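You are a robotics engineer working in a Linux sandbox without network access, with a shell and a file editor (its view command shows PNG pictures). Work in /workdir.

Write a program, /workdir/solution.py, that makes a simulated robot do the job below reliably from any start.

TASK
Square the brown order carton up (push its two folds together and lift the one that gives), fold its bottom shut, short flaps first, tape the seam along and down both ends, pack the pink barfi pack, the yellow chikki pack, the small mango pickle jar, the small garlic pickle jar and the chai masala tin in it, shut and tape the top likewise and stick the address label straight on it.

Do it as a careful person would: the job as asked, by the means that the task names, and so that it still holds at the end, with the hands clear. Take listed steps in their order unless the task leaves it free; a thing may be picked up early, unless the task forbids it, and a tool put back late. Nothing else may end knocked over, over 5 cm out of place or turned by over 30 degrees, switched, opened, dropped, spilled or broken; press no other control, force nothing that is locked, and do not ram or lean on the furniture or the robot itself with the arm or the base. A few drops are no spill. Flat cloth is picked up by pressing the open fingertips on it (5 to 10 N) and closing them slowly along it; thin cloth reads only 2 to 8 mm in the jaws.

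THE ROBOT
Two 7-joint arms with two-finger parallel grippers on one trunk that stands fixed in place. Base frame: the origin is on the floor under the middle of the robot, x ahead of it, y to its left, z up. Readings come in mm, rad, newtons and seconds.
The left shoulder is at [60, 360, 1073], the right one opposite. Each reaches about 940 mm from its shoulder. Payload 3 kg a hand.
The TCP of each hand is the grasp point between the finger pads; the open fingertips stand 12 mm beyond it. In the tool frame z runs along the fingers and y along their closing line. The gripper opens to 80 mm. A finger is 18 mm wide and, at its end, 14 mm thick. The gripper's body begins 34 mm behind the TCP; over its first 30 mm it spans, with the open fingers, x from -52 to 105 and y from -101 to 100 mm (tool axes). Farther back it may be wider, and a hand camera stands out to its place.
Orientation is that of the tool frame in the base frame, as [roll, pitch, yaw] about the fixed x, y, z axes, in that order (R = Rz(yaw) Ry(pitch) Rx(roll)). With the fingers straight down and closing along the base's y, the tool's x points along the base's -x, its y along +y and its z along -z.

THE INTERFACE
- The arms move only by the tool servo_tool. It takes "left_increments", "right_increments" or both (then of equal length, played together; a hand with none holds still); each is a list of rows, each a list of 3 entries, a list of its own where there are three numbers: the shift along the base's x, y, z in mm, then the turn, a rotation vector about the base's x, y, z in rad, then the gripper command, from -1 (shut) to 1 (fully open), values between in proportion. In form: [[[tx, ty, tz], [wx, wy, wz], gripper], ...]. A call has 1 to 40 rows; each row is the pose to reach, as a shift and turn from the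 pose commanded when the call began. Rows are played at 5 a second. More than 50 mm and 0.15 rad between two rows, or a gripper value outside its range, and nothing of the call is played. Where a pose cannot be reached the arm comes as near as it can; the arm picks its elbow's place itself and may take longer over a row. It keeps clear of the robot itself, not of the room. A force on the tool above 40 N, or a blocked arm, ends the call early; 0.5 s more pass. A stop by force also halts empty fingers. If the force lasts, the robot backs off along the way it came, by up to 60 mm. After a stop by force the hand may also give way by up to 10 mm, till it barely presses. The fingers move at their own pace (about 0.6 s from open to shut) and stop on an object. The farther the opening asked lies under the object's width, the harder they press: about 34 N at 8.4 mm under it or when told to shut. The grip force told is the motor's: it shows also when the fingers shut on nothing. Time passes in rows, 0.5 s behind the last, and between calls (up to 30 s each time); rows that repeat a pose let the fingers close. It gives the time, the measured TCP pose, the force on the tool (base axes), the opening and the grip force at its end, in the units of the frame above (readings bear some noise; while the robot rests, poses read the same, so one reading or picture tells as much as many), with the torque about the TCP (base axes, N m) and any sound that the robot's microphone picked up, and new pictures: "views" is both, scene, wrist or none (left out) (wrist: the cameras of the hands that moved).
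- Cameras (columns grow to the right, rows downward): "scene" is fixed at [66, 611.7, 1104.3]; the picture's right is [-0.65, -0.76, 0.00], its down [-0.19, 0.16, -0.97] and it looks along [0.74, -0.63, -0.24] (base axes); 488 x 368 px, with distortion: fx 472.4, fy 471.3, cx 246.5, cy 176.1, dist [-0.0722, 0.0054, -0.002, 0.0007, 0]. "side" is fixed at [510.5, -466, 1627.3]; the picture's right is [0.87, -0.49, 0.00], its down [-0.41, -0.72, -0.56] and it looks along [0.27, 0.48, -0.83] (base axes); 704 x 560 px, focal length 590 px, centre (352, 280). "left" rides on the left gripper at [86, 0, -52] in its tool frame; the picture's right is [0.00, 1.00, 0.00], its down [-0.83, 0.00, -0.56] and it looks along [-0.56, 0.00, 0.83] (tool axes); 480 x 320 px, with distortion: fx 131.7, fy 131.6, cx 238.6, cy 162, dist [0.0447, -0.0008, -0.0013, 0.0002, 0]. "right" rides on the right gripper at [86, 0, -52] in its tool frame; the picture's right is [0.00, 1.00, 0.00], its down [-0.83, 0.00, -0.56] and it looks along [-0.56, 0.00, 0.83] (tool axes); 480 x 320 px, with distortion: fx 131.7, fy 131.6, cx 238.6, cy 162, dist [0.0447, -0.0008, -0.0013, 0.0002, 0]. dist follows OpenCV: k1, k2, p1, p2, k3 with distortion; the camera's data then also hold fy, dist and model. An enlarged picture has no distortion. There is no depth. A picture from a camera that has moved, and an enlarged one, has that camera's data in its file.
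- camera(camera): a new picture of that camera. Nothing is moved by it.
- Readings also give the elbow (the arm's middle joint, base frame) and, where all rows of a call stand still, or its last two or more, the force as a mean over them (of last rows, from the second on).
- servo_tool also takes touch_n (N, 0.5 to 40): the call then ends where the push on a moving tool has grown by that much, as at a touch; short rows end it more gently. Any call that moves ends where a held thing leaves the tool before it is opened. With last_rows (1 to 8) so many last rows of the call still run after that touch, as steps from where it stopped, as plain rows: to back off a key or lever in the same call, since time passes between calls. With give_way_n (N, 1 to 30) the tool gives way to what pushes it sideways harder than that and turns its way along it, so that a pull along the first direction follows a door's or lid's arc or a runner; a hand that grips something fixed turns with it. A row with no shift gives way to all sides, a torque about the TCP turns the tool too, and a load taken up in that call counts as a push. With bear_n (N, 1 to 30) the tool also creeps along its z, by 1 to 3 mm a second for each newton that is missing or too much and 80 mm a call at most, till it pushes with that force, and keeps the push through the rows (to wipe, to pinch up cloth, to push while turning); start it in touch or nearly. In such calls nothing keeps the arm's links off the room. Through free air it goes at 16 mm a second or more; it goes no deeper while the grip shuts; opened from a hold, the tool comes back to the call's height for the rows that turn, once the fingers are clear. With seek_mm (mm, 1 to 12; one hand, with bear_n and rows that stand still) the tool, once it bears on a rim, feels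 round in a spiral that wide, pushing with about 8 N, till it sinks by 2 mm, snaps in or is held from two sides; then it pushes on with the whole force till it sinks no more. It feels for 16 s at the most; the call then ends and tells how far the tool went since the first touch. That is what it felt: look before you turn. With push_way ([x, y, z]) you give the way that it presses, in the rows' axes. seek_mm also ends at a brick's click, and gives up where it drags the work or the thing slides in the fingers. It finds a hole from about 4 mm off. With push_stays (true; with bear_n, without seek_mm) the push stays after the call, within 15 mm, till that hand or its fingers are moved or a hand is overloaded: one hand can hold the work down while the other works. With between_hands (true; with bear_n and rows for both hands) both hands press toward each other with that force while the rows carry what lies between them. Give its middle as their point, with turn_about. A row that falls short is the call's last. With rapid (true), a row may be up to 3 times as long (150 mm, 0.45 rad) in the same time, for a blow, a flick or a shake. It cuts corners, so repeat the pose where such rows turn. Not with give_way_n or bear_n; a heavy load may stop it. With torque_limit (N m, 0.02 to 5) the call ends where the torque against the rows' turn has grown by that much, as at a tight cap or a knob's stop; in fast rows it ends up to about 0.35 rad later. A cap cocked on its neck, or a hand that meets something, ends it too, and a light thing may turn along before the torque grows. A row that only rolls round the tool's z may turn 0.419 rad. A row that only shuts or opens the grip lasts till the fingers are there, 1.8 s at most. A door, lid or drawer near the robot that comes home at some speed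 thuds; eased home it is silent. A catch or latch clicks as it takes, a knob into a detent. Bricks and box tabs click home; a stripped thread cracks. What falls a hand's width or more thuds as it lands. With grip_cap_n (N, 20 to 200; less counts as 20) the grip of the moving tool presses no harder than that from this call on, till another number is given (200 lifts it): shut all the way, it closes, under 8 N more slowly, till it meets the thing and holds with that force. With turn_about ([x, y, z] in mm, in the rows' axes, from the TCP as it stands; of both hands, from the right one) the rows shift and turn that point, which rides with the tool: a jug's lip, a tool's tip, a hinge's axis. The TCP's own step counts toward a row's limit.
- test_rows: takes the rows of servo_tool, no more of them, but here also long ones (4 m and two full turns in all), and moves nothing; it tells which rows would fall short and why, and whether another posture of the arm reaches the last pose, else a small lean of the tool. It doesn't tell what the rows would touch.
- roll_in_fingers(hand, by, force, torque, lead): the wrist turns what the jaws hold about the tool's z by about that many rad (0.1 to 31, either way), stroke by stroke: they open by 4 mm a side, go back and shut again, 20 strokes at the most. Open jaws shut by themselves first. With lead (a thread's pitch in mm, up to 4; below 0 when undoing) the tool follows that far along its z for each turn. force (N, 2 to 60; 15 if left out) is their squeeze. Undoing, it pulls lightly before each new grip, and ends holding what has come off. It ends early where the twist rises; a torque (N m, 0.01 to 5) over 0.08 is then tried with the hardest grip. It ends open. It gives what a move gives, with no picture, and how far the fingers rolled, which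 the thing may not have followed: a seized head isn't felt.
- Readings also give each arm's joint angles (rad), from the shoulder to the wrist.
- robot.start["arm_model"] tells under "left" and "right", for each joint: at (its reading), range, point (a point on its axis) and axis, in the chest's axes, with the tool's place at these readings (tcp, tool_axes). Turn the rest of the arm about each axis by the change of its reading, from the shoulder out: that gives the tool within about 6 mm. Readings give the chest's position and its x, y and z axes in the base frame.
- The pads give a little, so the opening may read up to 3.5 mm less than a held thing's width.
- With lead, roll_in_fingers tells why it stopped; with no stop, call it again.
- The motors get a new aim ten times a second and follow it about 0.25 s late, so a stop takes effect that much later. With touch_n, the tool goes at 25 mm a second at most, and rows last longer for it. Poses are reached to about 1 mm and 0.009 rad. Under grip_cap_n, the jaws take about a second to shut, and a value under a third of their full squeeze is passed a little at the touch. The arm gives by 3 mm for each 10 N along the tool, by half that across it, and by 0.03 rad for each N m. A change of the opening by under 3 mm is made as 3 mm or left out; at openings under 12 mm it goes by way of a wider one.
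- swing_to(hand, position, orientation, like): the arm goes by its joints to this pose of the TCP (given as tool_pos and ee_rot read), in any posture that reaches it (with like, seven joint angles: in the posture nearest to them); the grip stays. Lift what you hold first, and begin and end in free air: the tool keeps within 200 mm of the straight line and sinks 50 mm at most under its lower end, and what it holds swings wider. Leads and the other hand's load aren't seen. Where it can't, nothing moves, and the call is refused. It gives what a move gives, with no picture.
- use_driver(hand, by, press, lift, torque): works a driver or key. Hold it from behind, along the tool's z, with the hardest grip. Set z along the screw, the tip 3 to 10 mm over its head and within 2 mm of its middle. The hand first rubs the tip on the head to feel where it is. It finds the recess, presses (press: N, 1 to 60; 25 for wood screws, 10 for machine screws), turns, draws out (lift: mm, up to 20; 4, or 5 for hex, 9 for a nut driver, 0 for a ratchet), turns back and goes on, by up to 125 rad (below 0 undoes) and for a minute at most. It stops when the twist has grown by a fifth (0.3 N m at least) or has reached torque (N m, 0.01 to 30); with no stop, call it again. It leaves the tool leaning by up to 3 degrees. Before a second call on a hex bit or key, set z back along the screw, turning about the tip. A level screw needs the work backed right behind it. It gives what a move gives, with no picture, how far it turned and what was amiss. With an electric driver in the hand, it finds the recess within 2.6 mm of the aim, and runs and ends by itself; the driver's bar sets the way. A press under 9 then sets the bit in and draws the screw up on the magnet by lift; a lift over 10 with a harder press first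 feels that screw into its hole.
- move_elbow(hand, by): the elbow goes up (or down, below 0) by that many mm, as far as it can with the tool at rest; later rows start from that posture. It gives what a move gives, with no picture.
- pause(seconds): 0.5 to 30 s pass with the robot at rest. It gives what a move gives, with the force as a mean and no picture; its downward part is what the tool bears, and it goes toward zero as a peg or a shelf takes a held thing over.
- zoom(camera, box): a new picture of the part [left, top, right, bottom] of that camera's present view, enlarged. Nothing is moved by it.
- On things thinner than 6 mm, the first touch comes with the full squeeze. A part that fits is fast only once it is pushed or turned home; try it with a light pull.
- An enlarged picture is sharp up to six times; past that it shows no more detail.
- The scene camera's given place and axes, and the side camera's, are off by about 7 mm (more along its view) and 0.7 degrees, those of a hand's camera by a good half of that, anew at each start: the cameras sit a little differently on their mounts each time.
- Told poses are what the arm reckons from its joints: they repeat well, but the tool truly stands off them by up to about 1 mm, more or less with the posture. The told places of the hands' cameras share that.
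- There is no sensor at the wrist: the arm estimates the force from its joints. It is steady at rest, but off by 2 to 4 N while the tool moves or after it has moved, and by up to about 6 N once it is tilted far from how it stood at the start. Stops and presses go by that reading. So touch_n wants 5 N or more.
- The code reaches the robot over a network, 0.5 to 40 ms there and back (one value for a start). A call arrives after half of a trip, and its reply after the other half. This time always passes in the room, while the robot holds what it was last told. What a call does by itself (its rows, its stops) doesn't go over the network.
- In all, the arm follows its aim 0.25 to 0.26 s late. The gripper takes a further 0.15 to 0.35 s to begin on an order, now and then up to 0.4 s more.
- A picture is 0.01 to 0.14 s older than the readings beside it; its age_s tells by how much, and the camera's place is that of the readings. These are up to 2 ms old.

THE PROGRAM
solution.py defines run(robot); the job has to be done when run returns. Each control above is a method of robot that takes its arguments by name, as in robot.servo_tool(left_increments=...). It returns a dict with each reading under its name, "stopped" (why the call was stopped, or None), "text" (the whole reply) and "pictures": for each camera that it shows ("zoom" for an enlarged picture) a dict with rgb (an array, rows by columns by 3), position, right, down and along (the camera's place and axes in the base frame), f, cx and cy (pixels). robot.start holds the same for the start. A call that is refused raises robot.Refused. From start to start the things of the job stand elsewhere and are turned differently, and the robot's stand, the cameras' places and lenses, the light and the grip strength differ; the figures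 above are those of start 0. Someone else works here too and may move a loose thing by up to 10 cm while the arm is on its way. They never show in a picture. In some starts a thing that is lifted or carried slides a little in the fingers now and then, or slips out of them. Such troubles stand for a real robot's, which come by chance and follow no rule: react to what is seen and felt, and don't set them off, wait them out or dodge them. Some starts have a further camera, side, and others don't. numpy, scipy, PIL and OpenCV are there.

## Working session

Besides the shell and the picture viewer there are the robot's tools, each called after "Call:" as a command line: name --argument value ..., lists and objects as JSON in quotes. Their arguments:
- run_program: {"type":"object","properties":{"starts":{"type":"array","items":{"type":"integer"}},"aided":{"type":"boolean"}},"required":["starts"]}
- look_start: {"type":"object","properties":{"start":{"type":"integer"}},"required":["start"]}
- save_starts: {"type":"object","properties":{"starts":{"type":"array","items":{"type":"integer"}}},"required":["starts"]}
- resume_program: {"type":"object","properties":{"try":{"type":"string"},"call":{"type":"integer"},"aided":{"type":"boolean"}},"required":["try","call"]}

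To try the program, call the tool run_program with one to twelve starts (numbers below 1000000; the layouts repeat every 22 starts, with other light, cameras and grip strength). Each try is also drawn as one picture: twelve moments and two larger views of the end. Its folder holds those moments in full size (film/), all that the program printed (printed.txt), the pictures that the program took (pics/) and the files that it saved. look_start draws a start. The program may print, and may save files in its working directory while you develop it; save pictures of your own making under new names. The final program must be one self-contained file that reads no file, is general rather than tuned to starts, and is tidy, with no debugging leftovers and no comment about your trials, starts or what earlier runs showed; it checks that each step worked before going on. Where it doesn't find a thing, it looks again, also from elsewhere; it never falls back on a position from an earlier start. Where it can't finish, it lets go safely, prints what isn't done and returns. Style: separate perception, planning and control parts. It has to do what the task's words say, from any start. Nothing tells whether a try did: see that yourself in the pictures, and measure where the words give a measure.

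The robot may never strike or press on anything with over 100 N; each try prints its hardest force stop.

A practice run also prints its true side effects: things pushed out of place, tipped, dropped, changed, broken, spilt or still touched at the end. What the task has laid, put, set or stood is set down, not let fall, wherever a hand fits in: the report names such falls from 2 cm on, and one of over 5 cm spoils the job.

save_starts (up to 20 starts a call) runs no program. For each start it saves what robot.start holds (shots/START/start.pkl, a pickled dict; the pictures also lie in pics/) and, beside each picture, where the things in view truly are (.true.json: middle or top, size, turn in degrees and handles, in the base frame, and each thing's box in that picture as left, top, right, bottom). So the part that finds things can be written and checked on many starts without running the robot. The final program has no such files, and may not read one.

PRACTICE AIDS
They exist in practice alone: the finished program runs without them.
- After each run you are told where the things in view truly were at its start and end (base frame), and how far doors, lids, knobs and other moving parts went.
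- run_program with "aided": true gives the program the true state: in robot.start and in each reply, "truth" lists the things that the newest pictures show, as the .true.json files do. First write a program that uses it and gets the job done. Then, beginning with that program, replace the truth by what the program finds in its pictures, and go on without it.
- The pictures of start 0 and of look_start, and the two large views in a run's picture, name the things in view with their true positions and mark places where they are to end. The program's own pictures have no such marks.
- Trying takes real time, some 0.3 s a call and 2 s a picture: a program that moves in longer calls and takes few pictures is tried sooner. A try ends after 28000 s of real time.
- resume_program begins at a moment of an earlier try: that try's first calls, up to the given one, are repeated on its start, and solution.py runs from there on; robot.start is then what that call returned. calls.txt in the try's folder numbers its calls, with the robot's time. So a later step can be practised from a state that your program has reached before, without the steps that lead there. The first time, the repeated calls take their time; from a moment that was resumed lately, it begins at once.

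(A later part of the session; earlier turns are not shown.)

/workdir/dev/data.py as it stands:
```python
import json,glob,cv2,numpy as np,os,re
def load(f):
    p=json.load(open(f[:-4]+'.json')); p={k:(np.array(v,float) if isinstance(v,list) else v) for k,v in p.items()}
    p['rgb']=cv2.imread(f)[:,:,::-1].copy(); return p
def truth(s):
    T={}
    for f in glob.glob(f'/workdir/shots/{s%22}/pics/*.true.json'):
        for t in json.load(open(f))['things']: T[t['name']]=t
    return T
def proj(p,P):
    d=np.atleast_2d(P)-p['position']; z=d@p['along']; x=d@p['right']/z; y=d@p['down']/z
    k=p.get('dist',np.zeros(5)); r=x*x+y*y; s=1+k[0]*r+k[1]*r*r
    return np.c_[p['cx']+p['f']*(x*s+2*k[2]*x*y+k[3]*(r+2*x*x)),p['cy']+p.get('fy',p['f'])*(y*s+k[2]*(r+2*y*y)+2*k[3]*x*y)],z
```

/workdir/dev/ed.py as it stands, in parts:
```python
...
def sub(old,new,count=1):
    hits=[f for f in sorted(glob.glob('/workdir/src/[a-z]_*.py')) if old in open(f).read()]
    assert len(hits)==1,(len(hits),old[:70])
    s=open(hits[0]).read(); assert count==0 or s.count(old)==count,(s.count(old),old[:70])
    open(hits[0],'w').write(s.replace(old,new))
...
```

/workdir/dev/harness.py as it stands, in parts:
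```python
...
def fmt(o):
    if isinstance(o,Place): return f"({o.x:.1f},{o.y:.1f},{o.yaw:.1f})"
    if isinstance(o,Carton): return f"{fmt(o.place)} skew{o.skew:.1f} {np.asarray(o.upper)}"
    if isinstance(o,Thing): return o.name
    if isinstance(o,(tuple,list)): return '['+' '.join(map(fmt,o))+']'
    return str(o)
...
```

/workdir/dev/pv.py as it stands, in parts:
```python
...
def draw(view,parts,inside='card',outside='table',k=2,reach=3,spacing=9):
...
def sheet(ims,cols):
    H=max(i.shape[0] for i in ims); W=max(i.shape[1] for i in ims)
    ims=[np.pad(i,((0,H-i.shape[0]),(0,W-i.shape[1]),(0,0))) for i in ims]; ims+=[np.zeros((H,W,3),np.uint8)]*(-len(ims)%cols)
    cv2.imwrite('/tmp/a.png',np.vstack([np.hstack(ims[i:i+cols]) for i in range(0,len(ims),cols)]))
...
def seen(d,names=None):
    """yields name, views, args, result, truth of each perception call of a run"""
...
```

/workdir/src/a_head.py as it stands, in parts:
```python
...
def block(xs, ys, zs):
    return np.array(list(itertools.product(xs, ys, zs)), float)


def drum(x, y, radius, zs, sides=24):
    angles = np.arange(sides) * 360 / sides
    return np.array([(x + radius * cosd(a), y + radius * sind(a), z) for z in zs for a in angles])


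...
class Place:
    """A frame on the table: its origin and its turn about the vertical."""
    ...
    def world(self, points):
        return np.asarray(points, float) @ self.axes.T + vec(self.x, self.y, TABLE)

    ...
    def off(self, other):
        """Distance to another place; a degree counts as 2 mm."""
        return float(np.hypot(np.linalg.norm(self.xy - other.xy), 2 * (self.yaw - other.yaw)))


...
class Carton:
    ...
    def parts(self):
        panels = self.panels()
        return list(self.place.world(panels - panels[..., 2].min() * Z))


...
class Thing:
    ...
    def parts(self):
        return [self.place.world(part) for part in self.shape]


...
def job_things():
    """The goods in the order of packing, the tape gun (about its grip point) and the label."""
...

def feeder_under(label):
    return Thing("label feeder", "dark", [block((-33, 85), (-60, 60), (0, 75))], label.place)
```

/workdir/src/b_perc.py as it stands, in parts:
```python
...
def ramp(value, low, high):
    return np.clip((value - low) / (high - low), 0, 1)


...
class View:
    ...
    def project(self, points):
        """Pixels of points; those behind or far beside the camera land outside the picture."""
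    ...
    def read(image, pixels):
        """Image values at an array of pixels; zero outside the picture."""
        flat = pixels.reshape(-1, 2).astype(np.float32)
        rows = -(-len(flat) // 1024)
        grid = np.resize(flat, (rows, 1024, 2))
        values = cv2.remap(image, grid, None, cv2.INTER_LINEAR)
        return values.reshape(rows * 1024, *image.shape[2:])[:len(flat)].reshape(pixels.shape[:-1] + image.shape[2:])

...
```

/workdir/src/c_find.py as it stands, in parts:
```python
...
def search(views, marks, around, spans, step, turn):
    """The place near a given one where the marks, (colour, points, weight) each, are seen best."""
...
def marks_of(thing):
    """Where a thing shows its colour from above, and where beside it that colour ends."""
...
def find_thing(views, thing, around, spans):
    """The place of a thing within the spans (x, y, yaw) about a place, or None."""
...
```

```bash
cd /workdir/dev; cat ../runs/087_start6/log.txt | cut -c1-400; cat mont.py; python3 mont.py 087 2 600 zoom
```

```text
now C[625.0, -145.0, 881.0]y-19.0t88 in[649.0, -63.0, 929.0]y-19.0 bwa=90 bbof=90 lbof=90 fbof=90 lwa=90 [('red tape gun', [536.0, -19.0, 1086.0], -20.0, 90)]
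== end #164 t0
import sys,glob,cv2,numpy as np
# usage: mont.py run cols width pattern/indices
run=sorted(glob.glob('/workdir/runs/*'))[-1] if sys.argv[1]=='-' else glob.glob(f'/workdir/runs/{sys.argv[1]}*')[0]
cols=int(sys.argv[2]); W=int(sys.argv[3])
fs=sorted(f for f in glob.glob(run+'/pics/*.png') if not f.split('/')[-1].startswith('000'))
if len(sys.argv)>4:
    a=sys.argv[4]
    if a.startswith('film'): 
        fs=sorted(glob.glob(run+'/film/*.*g')); 
        if len(sys.argv)>5: fs=[fs[int(i)] for i in sys.argv[5].split(',')]
    elif ':' in a: fs=eval(f'fs[{a}]')
    elif a[0].isalpha(): fs=[f for f in fs if a in f.split('/')[-1]]
    else: fs=[fs[int(i)] for i in a.split(',')]
ims=[]
for f in fs:
    im=cv2.imread(f); im=cv2.resize(im,(W,int(W*im.shape[0]/im.shape[1])),interpolation=cv2.INTER_AREA if W<im.shape[1] else cv2.INTER_CUBIC)
    cv2.putText(im,f.split('/')[-1][:-4],(3,14),0,.5,(0,255,255),1); ims.append(im)
rows=[]
for i in range(0,len(ims),cols):
    r=ims[i:i+cols]; H=max(x.shape[0] for x in r)
    r=[np.pad(x,((0,H-x.shape[0]),(0,0),(0,0))) for x in r]+[np.zeros((H,W,3),np.uint8)]*(cols-len(r))
    rows.append(np.hstack(r))
cv2.imwrite('/tmp/a.png',np.vstack(rows)); print(run,len(fs))
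/workdir/runs/087_start6 2
```

View /tmp/a.png

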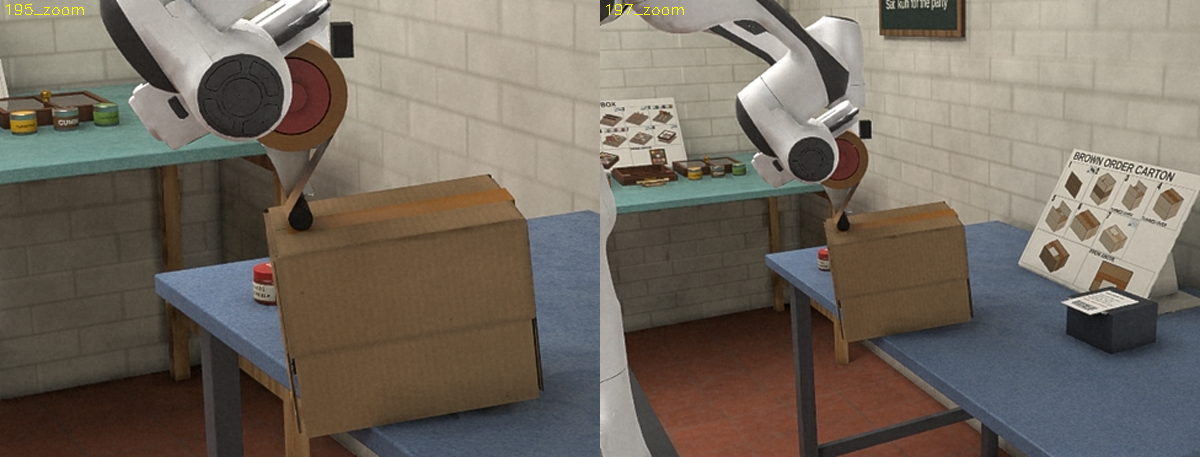

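```bash
cd /workdir/dev; ls ../runs/086_start18 ../runs/086_start18/pics | head -20; ls ../runs/086_start18/pics | tail -8; cat ../runs/086_start18/printed.txt | head -3; grep -n "#18[2-9] " ../runs/086_start18/log.txt | tr -s ' ' | cut -c1-200;  cat ../src/c_find.py
```

```text
../runs/086_start18:
calls.txt
film
film.png
log.txt
pics
printed.txt
q.pk
seen.pk
solution.py
state.pk

../runs/086_start18/pics:
000_left.json
000_left.png
000_right.json
000_right.png
000_scene.json
000_scene.png
000_side.json
466_right.json
466_right.png
468_right.json
468_right.png
470_right.json
470_right.png
472_right.json
472_right.png
Trouble in trying to tape the bottom: stopped in row 10 (right hand): the held thing left the tool; the commanded pose is now the measured one
Trouble in trying to tape the bottom: the tape gun isn't to be seen
Trouble in trying to tape the bottom: the tape gun isn't to be seen
180:#182 t458 tape>release_seam l[ 789.7 179.4 1022.1] F[-0.3 -1.9 0.5] w79.8 
181:#183 t460 release_seam>lift l[ 789.8 179.1 1022.5] F[-0.4 -1.9 0.6] w79.8 
182:#184 t463 g>tape r[ 497. 8.7 1181.1] F[ 0. -1.5 -3.7] w22.7 M[0.36, 0.44, -0.14] 
183:#185 t467 tape>put_back r[ 650.3 -398.9 1100.1] F[ 1.1 0.6 -3.7] w22.0 M[-0.14, 0.28, -0.1] 
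184:#186 t470 put_back>set_down r[ 781.8 -483.3 953. ] F[ 1. -0.8 2.3] w0.0 heard: thud stopped in row 10 (right hand): the held thing left the tool; the commanded pose is now the measured one
186:#187 t471 let_go>wait l[ 789.7 179. 1022.5] F[ 0. -2.4 1. ] w79.8 r[ 781.8 -483.3 952.7] F[ 0.9 -1.2 1.7] w0.0 
187:#188 t473 let_go>grip l[ 789.7 179. 1022.5] F[ 0.1 -2.2 1. ] w79.8 g0.2 
188:#189 t474 _run_code>let_go l[ 791.6 185. 1036.2] F[-0.3 -1.4 0.4] w79.8 


def evidence(views, colour, points):
    """How well points show a colour, as the mean over the views that hold them."""
    total, count = 0.0, 0.0
    for view in views:
        pixels = view.project(points)
        held = view.holds(pixels)
        total, count = total + held * view.read(view.shows(colour), pixels), count + held
    return total / np.maximum(count, 1)


def search(views, marks, around, spans, step, turn):
    """The place near a given one where the marks, (colour, points, weight) each, are seen best."""
    for steps in ((step, step, turn), (step / 3, step / 3, turn / 3)):
        xs, ys, yaws = (np.arange(-int(span / s), int(span / s) + 1) * s for span, s in zip(spans, steps))
        shifts = block(xs, ys, [0])
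        scores = np.array([sum(weight * evidence(views, colour, around.shifted(yaw=yaw).world(points) + shifts[:, None]).mean(axis=1)
                               for colour, points, weight in marks) for yaw in yaws])
        scores -= 1e-4 * (np.linalg.norm(shifts, axis=1) + np.abs(yaws)[:, None])
        i, j = np.unravel_index(np.argmax(scores), scores.shape)
        around = Place(*(around.xy + shifts[j, :2]), around.yaw + yaws[i])
        spans = (step, step, min(turn, spans[2]))
    return around, scores[i, j]


def border(half_x, half_y, height, count=4):
    """Points along a level rectangle."""
    along = np.linspace(-1, 1, count)
    return np.unique(np.vstack([block(along, (-1, 1), [1]), block((-1, 1), along, [1])]), axis=0) * (half_x, half_y, height)


def marks_of(thing):
    """Where a thing shows its colour from above, and where beside it that colour ends."""
    top = np.vstack(thing.shape)[:, 2].max()
    if len(thing.shape) > 1:
        return [("red", block(np.linspace(-100, 15, 7), [0], [40]), 0.4), ("red", drum(84, 27, 28, [53], 8), 0.3),
                ("orange", drum(84, 27, 46, [53], 8), 0.3), ("red", block((-90, -50), (-32, 32), [40]), -0.5)]
    if thing.is_round:
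        return [(thing.colour, np.vstack([drum(0, 0, r, [top], 8) for r in (13, 22)]), 1.0),
                (thing.colour, drum(0, 0, 42, [top], 12), -1.0)]
    x, y = thing.size[:2] / 2
    return [(thing.colour, border(x - 5, y - 5, top, 5), 1.0), (thing.colour, border(x + 12, y + 12, top, 5), -0.8)]


def find_thing(views, thing, around, spans):
    """The place of a thing within the spans (x, y, yaw) about a place, or None."""
    spans = (*spans[:2], 0 if thing.is_round and len(thing.shape) == 1 else spans[2])
    place, score = search(views, marks_of(thing), around, spans, 12, 12)
    if score < 0.3:
        return None
    colours = ("white", "not white") if thing.colour == "white" else ("not table", "table")
    values, errors, matched = fit_outline(lambda v: replace(thing, place=Place(*v)).parts(),
                                          (place.x, place.y, place.yaw), (8, 8, 6 if spans[2] else 0.1),
                                          views, *colours, spacing=5, reaches=(8, 4, 2))
    return Place(*values) if matched > 0.35 and errors[:2].max() < 2 else None


def find_packed(view, thing, carton):
    """The place of one of the goods on the carton's floor, or None. Its colour is told from that of the card round it."""
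    walls = view.project(carton.place.world(border(HALF_LONG, HALF_WIDE, 50, 9)))
    inside = cv2.fillConvexPoly(np.zeros(view.light.shape, np.float32), cv2.convexHull(walls.astype(np.int32)), 1)
    card = unit(np.median(view.tint[inside > 0], axis=0))
    along, across = view.tint @ card, view.tint @ (-card[1], card[0])
    hue, (low, high) = np.degrees(np.arctan2(across, along)), HUE_FROM_CARD[thing.colour]
    unlike = ramp(np.hypot(across, np.maximum(along - 0.62, 0)), 0.06, 0.11)
    vivid = ramp(np.hypot(along, across) / COLOURS[thing.colour][1][0], 0.6, 0.75)
    view.maps[thing.colour] = (inside * unlike * vivid * (hue > low) * (hue < high)).astype(np.float32)
    lifted = replace(thing, shape=[part + 2 * BOARD * Z for part in thing.shape])
    place, score = search([view], marks_of(lifted), carton.place.shifted(yaw=90), (126, 108, 0 if thing.is_round else 84), 9, 12)
    return place if score > 0.58 else None


def find_label(views, label, carton):
    """The place of the label on the shut carton's top, or None."""
    lying = replace(label, shape=[part + (carton.top - part[:, 2].max()) * Z for part in label.shape])
    return find_thing(views, lying, carton.place, (72, 72, 24))


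def carton_marks(carton):
    """Points spread over the carton's panels, in its place's frame."""
    corners = carton.place.local(np.array(carton.parts())).reshape(-1, 2, 2, 2, 3).mean(axis=2)
    shares = np.array([(1 - s, s) for s in (0.06, 0.5, 0.94)])
    points = np.einsum("ia,jb,pabk->pijk", shares, shares, corners).reshape(-1, 3)
    return [("card", points, 1.0), ("table", points, -0.5)]


def calibrate(views, cameras):
    """Finds the flat carton in views of both hands, and with it how their cameras sit."""
    flat = Carton(Place(700, -40, 0), LYING, skew=2)
    place, score = search(views, carton_marks(flat), flat.place, (160, 160, 30), 20, 6)

    def build(values):
        for camera, mount in zip(cameras, values[3:].reshape(-1, 6)):
            camera.mount = mount
        return replace(flat, place=Place(*values[:3])).parts()

    values, _, matched = fit_outline(build, np.r_[place.x, place.y, place.yaw, np.zeros(12)],
                                     [30, 30, 8] + [3, 3, 3, 0.4, 0.4, 0.4] * 2, views, "card",
                                     reaches=(20, 12, 6, 3, 2))
    return replace(flat, place=Place(*values[:3])) if score > 0.6 and matched > 0.55 else None


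def cover(views, carton):
    """Area of card less area of anything else, in pixels, that the carton would hide in the views."""
    total = 0.0
    for view in views:
        mask = np.zeros(view.light.shape, np.uint8)
        for pixels in view.project(np.array(carton.parts())):
            if pixels.min() > -5e3:
                cv2.fillConvexPoly(mask, cv2.convexHull((pixels * 8).astype(np.int32)), 1, shift=3)
        rows = int(view.centre[1] + 0.33 * view.focal[1])
        total += (2 * view.shows("card")[:rows] - 1)[mask[:rows] > 0].sum()
    return total


def swing_flaps(views, carton):
    """The carton with each upper flap at the angle at which it covers the card in the views best."""
    for side in range(4):
        angles = np.r_[carton.upper[side], np.arange(-40, 91, 5)]
        scores = np.array([cover(views, carton.with_flap(side, angle)) for angle in angles])
        if scores.max() > scores[0] + 60 * len(views):
            carton = carton.with_flap(side, angles[np.argmax(scores)])
    return carton


def find_carton(views, expected):
    """The carton as it is, starting from how it is expected; None where it doesn't look like that."""
    loose_flaps, loose_walls = expected.stance is STANDING, expected.stance is LYING and expected.skew > 10
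    place, score = search(views, carton_marks(expected), expected.place, (130, 130, 18), 16, 6)
    carton = replace(expected, place=place)
    spread = [10, 10, 5, 6 if loose_walls else 0.3] + [10 if loose_flaps else 1] * 4

    def build(values):
        return replace(expected, place=Place(*values[:3]), skew=values[3], upper=values[4:])

    def refine(start, reaches):
        values, errors, matched = fit_outline(
            lambda v: build(v).parts(), np.r_[start.place.xy, start.place.yaw, start.skew, start.upper],
            spread, views, "card", "not card", reaches=reaches)
        return build(values), errors, matched

    carton, _, _ = refine(carton, (16, 8, 4))
    carton, errors, matched = refine(swing_flaps(views, carton) if loose_flaps else carton, (6, 3, 2))
    return carton if score > 0.5 and matched > 0.45 and errors[:3].max() < 1.5 else None


def find_carton_among(views, guesses):
    """The carton as the guess that suits the views best makes it out, or None."""
    guesses = guesses + [replace(guess, skew=skew) for guess in guesses if guess.stance is LYING for skew in (2, 18, 35, 55, 75)]
    found = [carton for carton in (find_carton(views, guess) for guess in guesses) if carton]
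    return max(found, key=lambda carton: cover(views, carton), default=None)
```

```bash
cd /workdir/dev; python3 mont.py 086_start18 2 720 -8:-4
```

```text
/workdir/runs/086_start18 4
```

View /tmp/a.png

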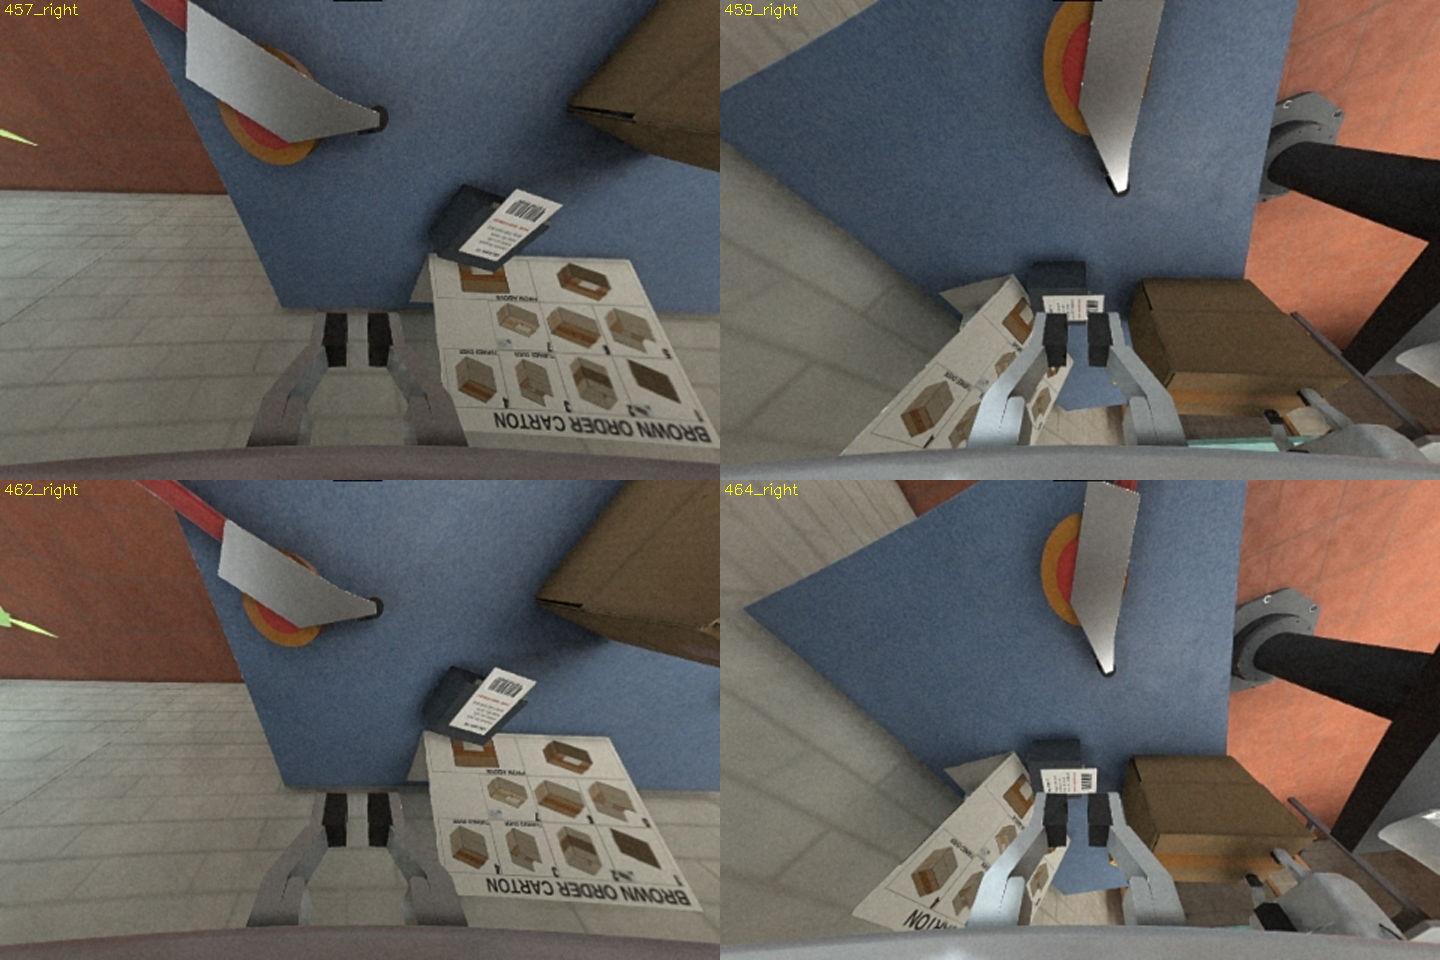

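```bash
cd /workdir/runs; python3 - <<'E'
import re,glob
for f in sorted(glob.glob('0[6-8]*/log.txt')):
    L=open(f).read().split('\n'); last=None; ng=0
    for i,l in enumerate(L):
        if 'seize>grip' in l: last=re.match(r'#(\d+) t(\d+)',l).groups(); ng+=1
        if l.startswith('#') and 'left the tool' in l:
            m=re.match(r'#(\d+) t(\d+) (\S+) (\w\[.*?\])',l)
            nxt=next((x for x in L[i:] if 'find_thing' in x),'')
            prev=next((x for x in L[i::-1] if 'find_thing' in x),'')
            g=lambda x: re.sub(r'\s+',' ',x.split('|')[0].replace('find_thing',''))
            print(f.split('/')[0],'grasp',ng,'dt',int(m.group(2))-int(last[1]) if last else None,m.group(3),re.sub(r'\s+',' ',m.group(4)),g(prev),g(nxt).split('->')[-1])
E
```

```text
075_start11 grasp 0 dt None travel>lift l[759.7 356.7 853.6]  barfi pack -> (759.2,356.6,24.4)  
083_start11 grasp 6 dt 1 take>pick l[759.7 221.9 827.5]  chikki pack -> (759.9,221.5,0.3)   (759.9,222.0,-0.7) 
083_start11 grasp 8 dt 3 travel>lift l[601.7 351. 956.3]  garlic pickle jar -> (604.6,351.1,-0.0)   (605.5,312.9,-0.0) 
083_start12 grasp 1 dt 2 tape>take_gun r[ 737.2 -479.7 904.9]  tape gun -> (710.8,-479.3,-2.4)   (706.6,-540.7,18.5) 
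083_start12 grasp 2 dt 3 tape>take_gun r[ 730.7 -532.7 1016.7]  tape gun -> (706.9,-541.0,18.6)   (758.0,-618.3,47.1) 
083_start12 grasp 3 dt 1 tape>take_gun r[ 774.8 -599.5 846.4]  tape gun -> (758.3,-618.2,47.4)   (757.9,-610.4,43.4) 
083_start7 grasp 9 dt 122 g>stick_label r[ 763.1 -329.3 850.5]  address label -> (831.0,-321.4,6.6)   None 
083_start9 grasp 6 dt 2 take>pick l[882.5 239.6 827.2]  chikki pack -> (898.1,242.9,8.4)   (896.3,241.9,8.0) 
083_start9 grasp 11 dt 120 g>stick_label r[ 850.2 -226.8 851. ]  address label -> (919.3,-221.8,4.6)   None 
086_start1 grasp 1 dt 6 tape>tape_far_end r[ 809.2 -431.8 1062.6]  tape gun -> (815.6,-520.0,18.4)   (867.2,-517.6,15.9) 
086_start13 grasp 2 dt 1 take>pick l[680.4 228.9 836. ]  chai masala tin -> (678.8,229.0,-0.0)   (678.7,220.0,-0.0) 
086_start15 grasp 3 dt 2 take_gun>lift r[ 827. -513.6 872.6]  tape gun -> (813.4,-522.9,17.5)   (798.5,-542.1,14.2) 
086_start17 grasp 8 dt 1 take_gun>lift r[ 731.3 -535.6 871.7]  tape gun -> (705.9,-539.5,8.6)   (709.0,-562.1,12.8) 
086_start18 grasp 1 dt 95 put_back>set_down r[ 781.8 -483.3 953. ]  tape gun -> (760.6,-487.9,6.2)   None 
086_start9 grasp 1 dt 94 put_back>set_down r[ 728.5 -397.9 815.4]  tape gun -> (707.4,-401.3,5.8)   (701.0,-415.3,8.6) 
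086_start9 grasp 2 dt 2 take_gun>lift r[ 726.4 -412.1 845.2]  tape gun -> (701.2,-417.1,8.7)   (708.3,-413.1,6.7) 
086_start9 grasp 3 dt 95 put_back>set_down r[ 728.6 -397.6 806.3]  tape gun -> (708.8,-413.4,6.6)   (703.0,-423.3,6.2) 
086_start9 grasp 4 dt 1 take_gun>lift r[ 729.6 -421.5 841. ]  tape gun -> (702.8,-424.1,6.2)   (708.3,-423.3,5.4) 
086_start9 grasp 12 dt 2 take_gun>lift r[ 738.5 -396.8 835. ]  tape gun -> (712.3,-399.8,5.9)   (718.7,-397.2,5.1) 
```

```bash
cd /workdir; sed -n 1,110p src/b_perc.py; cat dev/pv.py; cat dev/ed.py
```

```text
# ==================================================================== perception

TABLE_TINT = vec(-0.17, 0.21)       # log(R/G), log(B/G) of the table under white light
COLOURS = {                         # ranges of hue and of saturation in that plane
    "card": ((-88, -42), (0.17, 1.3)),
    "orange": ((-68, -31), (0.42, 9)),
    "red": ((-24, 10), (0.34, 9)),
    "pink": ((13, 50), (0.36, 9)),
    "green": ((-175, -105), (0.22, 9)),
    "yellow": ((-98, -71), (0.8, 9)),
}
HUE_FROM_CARD = {"green": (-130, -45), "yellow": (-45, -11), "orange": (-11, 32), "red": (32, 64), "pink": (64, 120)}


def ramp(value, low, high):
    return np.clip((value - low) / (high - low), 0, 1)


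class Camera:
    """What is learnt about a hand's camera: how it sits on its mount, and its colour cast."""

    def __init__(self):
        self.mount = np.zeros(6)    # shift (mm) and turn (degrees) in the camera's own axes
        self.cast = None


class View:
    """One picture with its geometry and its colour classes."""

    def __init__(self, picture, camera):
        self.camera = camera
        self.told_position = np.array(picture["position"], float)
        self.told_axes = np.column_stack([picture[k] for k in ("right", "down", "along")])
        self.focal = vec(picture["f"], picture.get("fy", picture["f"]))
        self.centre = vec(picture["cx"], picture["cy"])
        self.dist = np.array(picture.get("dist", np.zeros(5)), float)
        self.rgb = np.asarray(picture["rgb"], np.float32)
        logs = np.log(cv2.GaussianBlur(self.rgb, (0, 0), 0.8) + 4)
        tint = logs[..., [0, 2]] - logs[..., 1:2]
        if camera.cast is None:
            blue = (tint[..., 1] - tint[..., 0])[:len(tint) * 5 // 8]
            table = blue > np.percentile(blue, 95) - 0.15
            camera.cast = np.median(tint[:len(blue)][table], axis=0) - TABLE_TINT
        self.tint = (tint - camera.cast).astype(np.float32)
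        self.light = logs[..., 1]
        self.maps = {}

    @property
    def position(self):
        return self.told_position + self.told_axes @ self.camera.mount[:3]

    @property
    def axes(self):
        return self.told_axes @ Rotation.from_rotvec(np.radians(self.camera.mount[3:])).as_matrix()

    def project(self, points):
        """Pixels of points; those behind or far beside the camera land outside the picture."""
        local = (np.asarray(points, float) - self.position) @ self.axes
        flat = local[..., :2] / np.maximum(local[..., 2:], 1e-3)
        flat = np.clip(flat, -3, 3)
        x, y = flat[..., 0], flat[..., 1]
        k1, k2, p1, p2, k3 = self.dist
        r = x * x + y * y
        gain = 1 + r * (k1 + r * (k2 + r * k3))
        bent = np.stack([x * gain + 2 * p1 * x * y + p2 * (r + 2 * x * x),
                         y * gain + p1 * (r + 2 * y * y) + 2 * p2 * x * y], axis=-1)
        return np.where(local[..., 2:] > 1, bent * self.focal + self.centre - 0.5, -1e4)

    def holds(self, pixels, margin=2):
        """Whether pixels lie in the picture and above the hand's own fingers."""
        height, width = self.light.shape
        end = vec(width, min(height, self.centre[1] + 0.33 * self.focal[1]))
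        return np.all((pixels > margin) & (pixels < end - 1 - margin), axis=-1)

    @staticmethod
    def read(image, pixels):
        """Image values at an array of pixels; zero outside the picture."""
        flat = pixels.reshape(-1, 2).astype(np.float32)
        rows = -(-len(flat) // 1024)
        grid = np.resize(flat, (rows, 1024, 2))
        values = cv2.remap(image, grid, None, cv2.INTER_LINEAR)
        return values.reshape(rows * 1024, *image.shape[2:])[:len(flat)].reshape(pixels.shape[:-1] + image.shape[2:])

    def shows(self, colour):
        """For each pixel, from 0 to 1, how surely it has that colour."""
        if colour not in self.maps:
            self.maps[colour] = self._classify(colour).astype(np.float32)
        return self.maps[colour]

    def _classify(self, colour):
        if colour.startswith("not "):
            return 1 - self.shows(colour[4:])
        red, blue = self.tint[..., 0], self.tint[..., 1]
        hue, saturation = np.degrees(np.arctan2(blue, red)), np.hypot(red, blue)
        if colour == "table":
            return ramp(saturation, 0.06, 0.14) * ramp(np.abs(wrap(hue - 129)), 55, 35)
        if colour == "white":
            table = self.shows("table") > 0.9
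            level = np.median(self.light[table] if table.any() else self.light)
            return ramp(saturation, 0.2, 0.12) * ramp(self.light - level, 0.05, 0.25)
        (low, high), (least, most) = COLOURS[colour]
        return (ramp(hue, low - 4, low + 4) * ramp(hue, high + 4, high - 4)
                * ramp(saturation, 0.85 * least, 1.15 * least) * ramp(saturation, 1.1 * most, 0.9 * most))


def outline(view, parts, spacing):
    """Points on the outline of convex parts as seen in a view.

from data import *
import time,pickle
RESUME=None; UNTIL=99; HALT=1
exec(''.join(open(f).read() for f in sorted(glob.glob('/workdir/src/[a-z]_*.py'))))
_h=open('/workdir/dev/harness.py').read(); exec(_h[:_h.index('def LOG')]+_h[_h.index('def tcarton'):_h.index('def watch')])
np.set_printoptions(precision=1,suppress=True,linewidth=200)
def draw(view,parts,inside='card',outside='table',k=2,reach=3,spacing=9):
    im=cv2.resize(view.rgb[:,:,::-1].astype(np.uint8),None,fx=k,fy=k,interpolation=cv2.INTER_CUBIC)
    w,px,n=outline(view,parts,spacing)
    if len(px):
        o,f=find_edges(view,px,n,inside,outside,reach)
        for p,nn,oo,ff in zip(px,n,o,f):
            q=((p+.5)*k-.5); cv2.circle(im,tuple(int(x*16) for x in q),16,(0,255,0) if ff else (0,0,255),-1,cv2.LINE_AA,4)
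            if ff: cv2.line(im,tuple(int(x*16) for x in q),tuple(int(x*16) for x in q+nn*oo*k*5),(255,255,255),1,cv2.LINE_AA,4)
    return im
def sheet(ims,cols):
    H=max(i.shape[0] for i in ims); W=max(i.shape[1] for i in ims)
    ims=[np.pad(i,((0,H-i.shape[0]),(0,W-i.shape[1]),(0,0))) for i in ims]; ims+=[np.zeros((H,W,3),np.uint8)]*(-len(ims)%cols)
    cv2.imwrite('/tmp/a.png',np.vstack([np.hstack(ims[i:i+cols]) for i in range(0,len(ims),cols)]))
def loadall(f):
    o=[]
    if not os.path.exists(f): return o
    with open(f,'rb') as h:
        while True:
            try: o.append(pickle.load(h))
            except EOFError: return o
def seen(d,names=None):
    """yields name, views, args, result, truth of each perception call of a run"""
    calls=[int(l.split()[0]) for l in open(d+'/calls.txt') if l.split()[-1] in('camera','zoom')]
    files=sorted((f for f in glob.glob(d+'/pics/*.png') if not f.split('/')[-1].startswith('000')),key=lambda f:int(f.split('/')[-1].split('_')[0]))
    F=dict(zip(calls[::-1],files[::-1]))
    for name,cams,a,r,T in loadall(d+'/seen.pk'):
        if names and name not in names: continue
        views=[]; C={}
        for call,mount,cast in cams:
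            f=F[call]; h=f.split('_')[-1][:-4]
            if h not in C: C[h]=Camera(); C[h].mount=mount; C[h].cast=cast
            v=View(load(f),C[h]); v.call=call; views.append(v)
        yield name,views,thaw(a,{}),thaw(r,{}),T
import glob
def sub(old,new,count=1):
    hits=[f for f in sorted(glob.glob('/workdir/src/[a-z]_*.py')) if old in open(f).read()]
    assert len(hits)==1,(len(hits),old[:70])
    s=open(hits[0]).read(); assert count==0 or s.count(old)==count,(s.count(old),old[:70])
    open(hits[0],'w').write(s.replace(old,new))
def between(a,b,new):
    """replace from the start of a up to (not including) b"""
    hits=[f for f in sorted(glob.glob('/workdir/src/[a-z]_*.py')) if a in open(f).read()]
    assert len(hits)==1,(len(hits),a[:70])
    s=open(hits[0]).read(); assert s.count(a)==1,a; i=s.index(a); j=s.index(b,i+len(a)) if b else len(s)
    open(hits[0],'w').write(s[:i]+new+s[j:])
```

```bash
cd /workdir/dev; cat > g3.py <<'E'
from pv import *
gun=job_things()[1]
fl=replace(gun,shape=[p*(1,-1,-1)+56*Z for p in gun.shape],place=Place(684.7,-604.7,59))
S=[x for x in seen('/workdir/runs/086_start18',['find_thing']) if x[2][0].name=='tape gun' and x[3] is None]
ims=[]
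for name,views,a,r,T in S[:2]:
    for v in views:
        im=draw(v,fl.parts(),'not table','table',k=3,spacing=5)
        for x in range(-20,200,20):
            for y in range(-40,60,20):
                p=v.project(fl.place.world((x,y,55))); cv2.circle(im,tuple(int(q) for q in (p+.5)*3),2,(255,255,0) if x and y else (255,0,255),-1)
        c=(v.project(fl.place.world((50,0,30)))*3).astype(int); x0=int(np.clip(c[0]-350,0,1440-700)); ims.append(im[:520,x0:x0+700])
sheet(ims,2)
E
python3 g3.py
```

```text
(no output)
```

View /tmp/a.png

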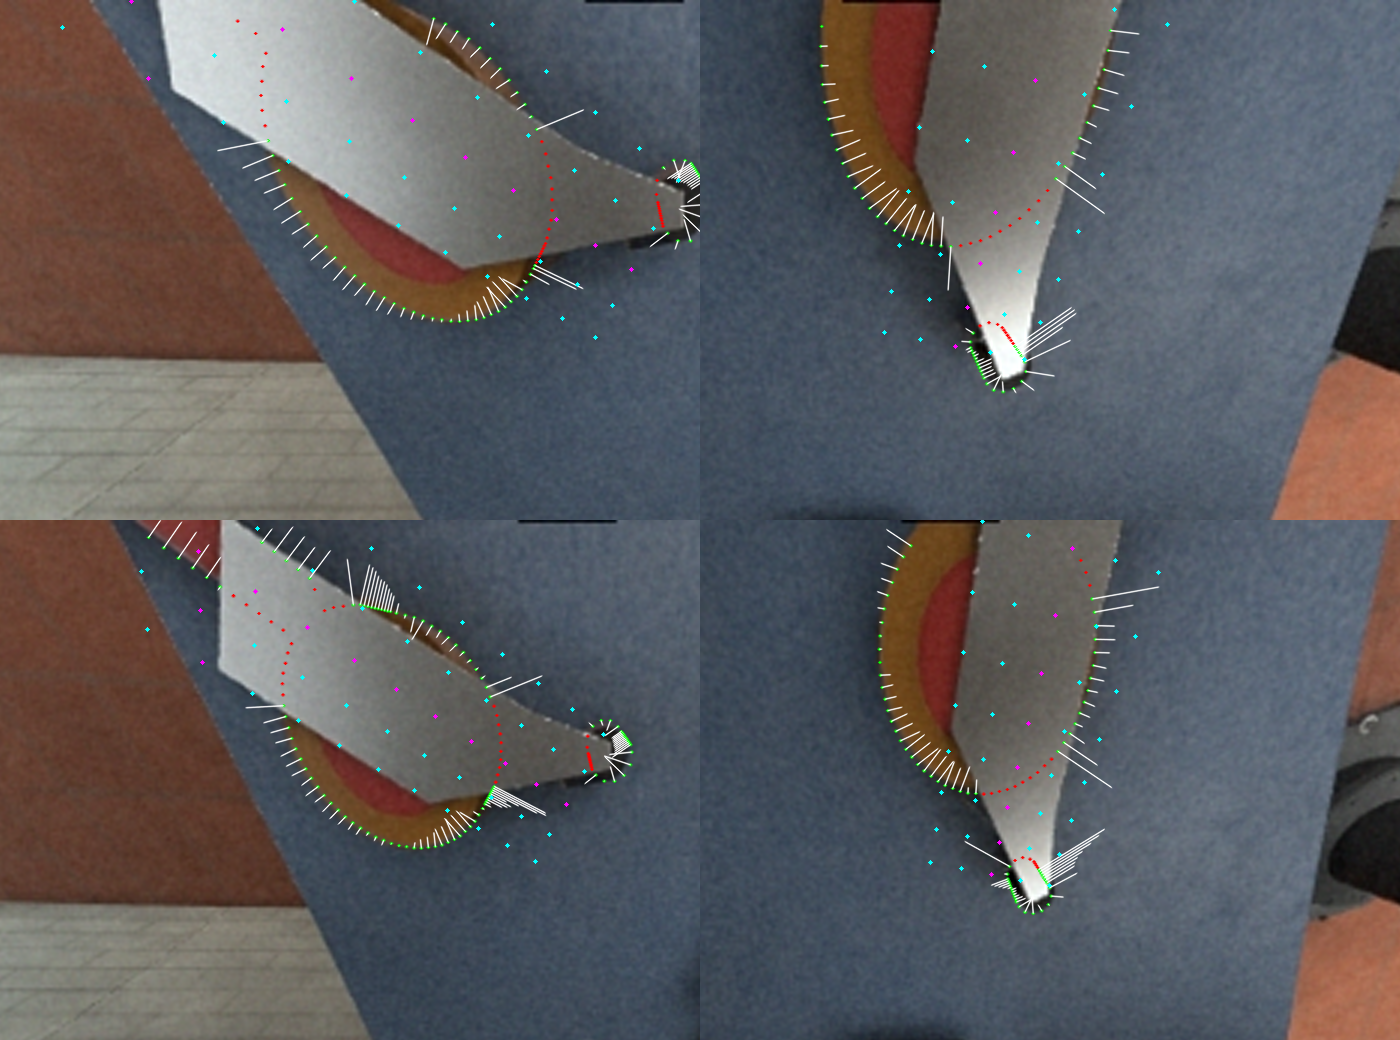

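```bash
cd /workdir/dev; cp -r ../src /tmp/src_086; python3 - <<'E'
from ed import *
sub('''        if colour == "white":
            table =''','''        if colour == "grey":
            return ramp(saturation, 0.14, 0.08)
        if colour == "white":
            table =''')
sub('''    if len(thing.shape) > 1:
        return [("red", block(np.linspace(-100, 15, 7), [0], [40]), 0.4), ("red", drum(84, 27, 28, [53], 8), 0.3),
                ("orange", drum(84, 27, 46, [53], 8), 0.3), ("red", block((-90, -50), (-32, 32), [40]), -0.5)]
''','''    if len(thing.shape) > 1:
        handle = [("red", block(np.linspace(-100, -10, 6), [0], [40]), 0.25), ("red", block((-90, -50), (-32, 32), [40]), -0.25)]
        if thing.colour == "grey":
            plate = np.vstack([block((15, 65, 110), (-35, 8), [top]), [(145, 5, top), (175, 22, top)]])
            return handle + [("grey", plate, 0.4), ("grey", block((20, 160), (-65, 50), [0]), -0.4),
                             ("orange", drum(84, -27, 46, [51], 12)[7:12], 0.25), ("red", block((74, 94), [-54], [51]), 0.1)]
        hub = drum(84, 27, 28, [53], 8)
        return handle + [("red", hub, 0.4), ("grey", hub, -0.4), ("orange", drum(84, 27, 46, [53], 8), 0.35)]
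''')
sub('''def feeder_under(label):''','''def overturned(gun):
    """The tape gun with its side plate up."""
    return replace(gun, colour="grey", shape=[part * (1, -1, -1) + 56 * Z for part in gun.shape])


def feeder_under(label):''')
E
cat > g3.py <<'E'
from pv import *
gun=job_things()[1]; fl=overturned(gun)
for d in sorted(glob.glob('/workdir/runs/08[36]_*')):
    S=[x for x in seen(d,['find_thing']) if x[2][0].name=='tape gun'][:9]
    o=[]
    for name,views,a,r,T in S:
        sp=a[2] if len(views)==1 else (*a[2][:2],180)
        p,s=search(views,marks_of(gun),a[1],sp,12,12); q,t=search(views,marks_of(fl),a[1],sp,12,12)
        n=find_thing(views,gun,a[1],sp); f=find_thing(views,fl,a[1],sp)
        o.append(f"{len(views)}v {s:.2f}/{t:.2f}"+('' if (r is None)==(n is None) and (r is None or r.off(n)<2.5) else f' DIFF{fmt(r)}{fmt(n)}')+(f' FL{fmt(f)}' if f else ''))
    print(d[-11:],' | '.join(o))
E
python3 g3.py
```

```text
/083_start1 10v 0.92/0.51 FL(804.5,-498.4,37.4) | 2v 0.98/0.51 FL(806.2,-499.4,39.5) | 1v 0.34/0.28 | 2v 0.98/0.50 FL(809.3,-497.7,39.0) | 1v 0.34/0.25 | 2v 0.98/0.52 FL(808.5,-498.1,38.9) | 1v 0.34/0.28 | 2v 0.98/0.51 FL(809.2,-497.4,39.4) | 1v 0.34/0.26
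083_start10 10v 0.86/0.35 | 2v 0.97/0.51 FL(678.5,-491.2,37.3) | 1v 0.34/0.30 | 2v 0.97/0.52 FL(677.6,-488.3,35.1) | 2v 0.98/0.50 FL(680.3,-488.3,35.7) | 1v 0.34/0.29 | 2v 0.96/0.52 FL(680.5,-488.1,35.7)
083_start11 10v 0.87/0.37 | 2v 0.99/0.51 | 1v 0.34/0.29 | 2v 0.99/0.49 | 1v 0.29/0.28 DIFF(698.1,-475.7,0.7)None
083_start12 10v 0.90/0.43 FL(708.0,-455.6,16.7) | 2v 0.98/0.50 FL(709.2,-458.8,20.2) | 1v 0.34/0.30 | 2v 0.89/0.49 FL(699.1,-526.6,43.7) | 2v 0.98/0.51 FL(696.6,-520.0,39.3) | 1v 0.34/0.30 | 2v 0.97/0.54 FL(740.1,-606.7,68.5) | 2v 0.94/0.50 FL(741.4,-607.2,69.8) | 1v 0.32/0.30 DIFF(758.3,-618.2,47.4)None
/083_start2 10v 0.88/0.37 FL(716.3,-453.1,15.5) | 2v 1.00/0.54 | 1v 0.34/0.26 | 2v 1.00/0.53 | 1v 0.34/0.26
/083_start4 10v 0.92/0.45 FL(780.2,-465.6,12.2) | 2v 0.99/0.53 | 1v 0.34/0.28 | 2v 0.99/0.52 | 1v 0.34/0.29
/083_start6 10v 0.94/0.52 FL(813.9,-514.3,13.0) | 2v 1.00/0.53 FL(814.1,-516.8,16.0) | 1v 0.34/0.26 | 2v 1.00/0.52 FL(817.8,-519.0,16.5) | 1v 0.34/0.27 | 2v 1.00/0.50 FL(818.3,-514.5,14.3) | 1v 0.34/0.26 | 2v 0.99/0.52 FL(815.5,-516.8,15.2) | 1v 0.34/0.26
/083_start7 10v 0.88/0.33 | 2v 0.98/0.50 FL(713.6,-482.2,29.4) | 1v 0.34/0.30 | 2v 0.98/0.51 FL(714.3,-482.3,30.0) | 1v 0.34/0.30
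/083_start8 10v 0.86/0.44 FL(696.9,-458.4,15.5) | 2v 0.99/0.52 | 1v 0.34/0.28 | 2v 0.99/0.53 FL(700.7,-459.8,17.3) | 1v 0.34/0.29
/083_start9 10v 0.88/0.49 FL(701.1,-376.9,24.7) | 2v 0.98/0.52 | 1v 0.29/0.30 DIFF(707.4,-401.2,5.9)None | 2v 0.97/0.51 | 1v 0.34/0.29 | 2v 0.97/0.50 FL(704.1,-378.7,27.5) | 1v 0.29/0.29 DIFF(709.7,-400.1,6.0)None | 2v 0.98/0.50 FL(704.7,-377.0,26.2) | 1v 0.34/0.29
/086_start1 10v 0.92/0.51 FL(804.5,-498.3,37.4) | 2v 0.98/0.52 FL(805.8,-499.1,39.1) | 1v 0.34/0.28 | 2v 0.98/0.53 FL(857.6,-495.6,35.4) | 2v 0.98/0.51 FL(857.6,-494.8,35.3) | 2v 0.99/0.50 FL(857.5,-495.3,35.6) | 2v 0.99/0.51 FL(857.5,-494.8,35.2) | 2v 0.98/0.51 FL(857.7,-494.8,35.3) | 2v 0.99/0.52 FL(857.7,-495.6,35.9)
086_start13 10v 0.88/0.45 FL(709.4,-484.4,27.6) | 2v 0.99/0.52 FL(710.2,-486.8,30.4) | 1v 0.34/0.25 | 2v 0.99/0.52 FL(713.7,-488.8,31.8) | 1v 0.34/0.25
086_start14 10v 0.89/0.49 FL(717.9,-470.3,12.2) | 2v 0.98/0.53 | 1v 0.34/0.30 | 2v 0.99/0.52 FL(720.7,-471.1,14.0) | 1v 0.34/0.30 FL(749.6,-497.8,-7.0)
086_start15 10v 0.91/0.51 FL(799.6,-502.1,36.7) | 2v 0.97/0.49 FL(800.8,-503.1,38.5) | 1v 0.34/0.30 FL(824.3,-519.7,17.7) | 2v 0.95/0.49 FL(808.2,-500.3,38.4) | 1v 0.34/0.28 | 2v 0.96/0.49 FL(805.6,-501.3,38.5) | 1v 0.33/0.28 | 2v 0.95/0.49 FL(790.1,-521.9,35.4) | 2v 0.95/0.48 FL(790.4,-520.7,34.9)
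086_start16 10v 0.91/0.43 | 2v 0.99/0.51 FL(769.5,-494.3,37.4) | 1v 0.34/0.28 | 2v 0.99/0.52 FL(772.2,-494.0,37.2) | 1v 0.34/0.29
086_start17 10v 0.82/0.41 FL(697.0,-519.0,29.5) | 2v 0.97/0.50 FL(697.8,-517.7,30.3) | 1v 0.34/0.26 | 2v 0.97/0.50 FL(700.0,-517.6,29.9) | 1v 0.34/0.26 | 2v 0.95/0.51 FL(701.0,-542.0,34.4) | 2v 0.97/0.50 FL(700.3,-539.1,32.4) | 1v 0.34/0.26
086_start18 10v 0.91/0.50 FL(753.7,-463.5,24.4) | 2v 0.97/0.51 FL(754.9,-466.7,27.8) | 1v 0.29/0.29 DIFF(737.8,-490.9,6.6)None | 2v 0.99/0.52 FL(755.3,-467.5,28.2) | 2v 0.39/0.65 FL(682.9,-606.5,58.5) | 2v 0.43/0.71 | 2v 0.45/0.83 FL(682.5,-606.6,58.6) | 2v 0.43/0.98 FL(682.3,-606.6,58.6) | 2v 0.51/0.94 FL(682.2,-606.2,58.3)
086_start19 10v 0.91/0.49 FL(845.4,-510.7,38.4) | 2v 1.00/0.53 FL(846.1,-510.1,39.2) | 2v 1.00/0.54 FL(846.2,-510.1,39.2) | 2v 0.99/0.54 FL(846.6,-510.9,39.8) | 2v 0.99/0.52 FL(846.3,-510.6,39.4) | 2v 1.00/0.53 FL(846.4,-510.7,39.5) | 2v 1.00/0.53 FL(846.3,-510.4,39.3) | 2v 1.00/0.54 FL(846.3,-510.1,39.1)
/086_start6 10v 0.94/0.52 FL(814.0,-514.7,13.1) | 2v 1.00/0.54 FL(814.1,-516.6,15.9) | 1v 0.34/0.26 | 2v 1.00/0.52 FL(820.0,-518.3,15.7) | 1v 0.34/0.27 | 2v 1.00/0.52 FL(819.7,-517.6,15.3) | 2v 1.00/0.52 FL(821.7,-517.8,15.9) | 1v 0.34/0.25 | 2v 1.00/0.53 FL(821.5,-516.6,15.0)
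/086_start9 10v 0.88/0.49 FL(701.2,-377.1,24.9) | 2v 0.97/0.51 FL(702.4,-379.4,27.4) | 1v 0.34/0.30 | 2v 0.95/0.55 FL(694.7,-393.3,29.4) | 2v 0.97/0.51 FL(694.4,-394.5,30.2) | 1v 0.29/0.28 DIFF(701.2,-417.1,8.7)None | 2v 0.97/0.53 | 1v 0.29/0.29 DIFF(708.8,-413.4,6.6)None | 2v 0.97/0.50 FL(698.5,-404.7,29.4)
```

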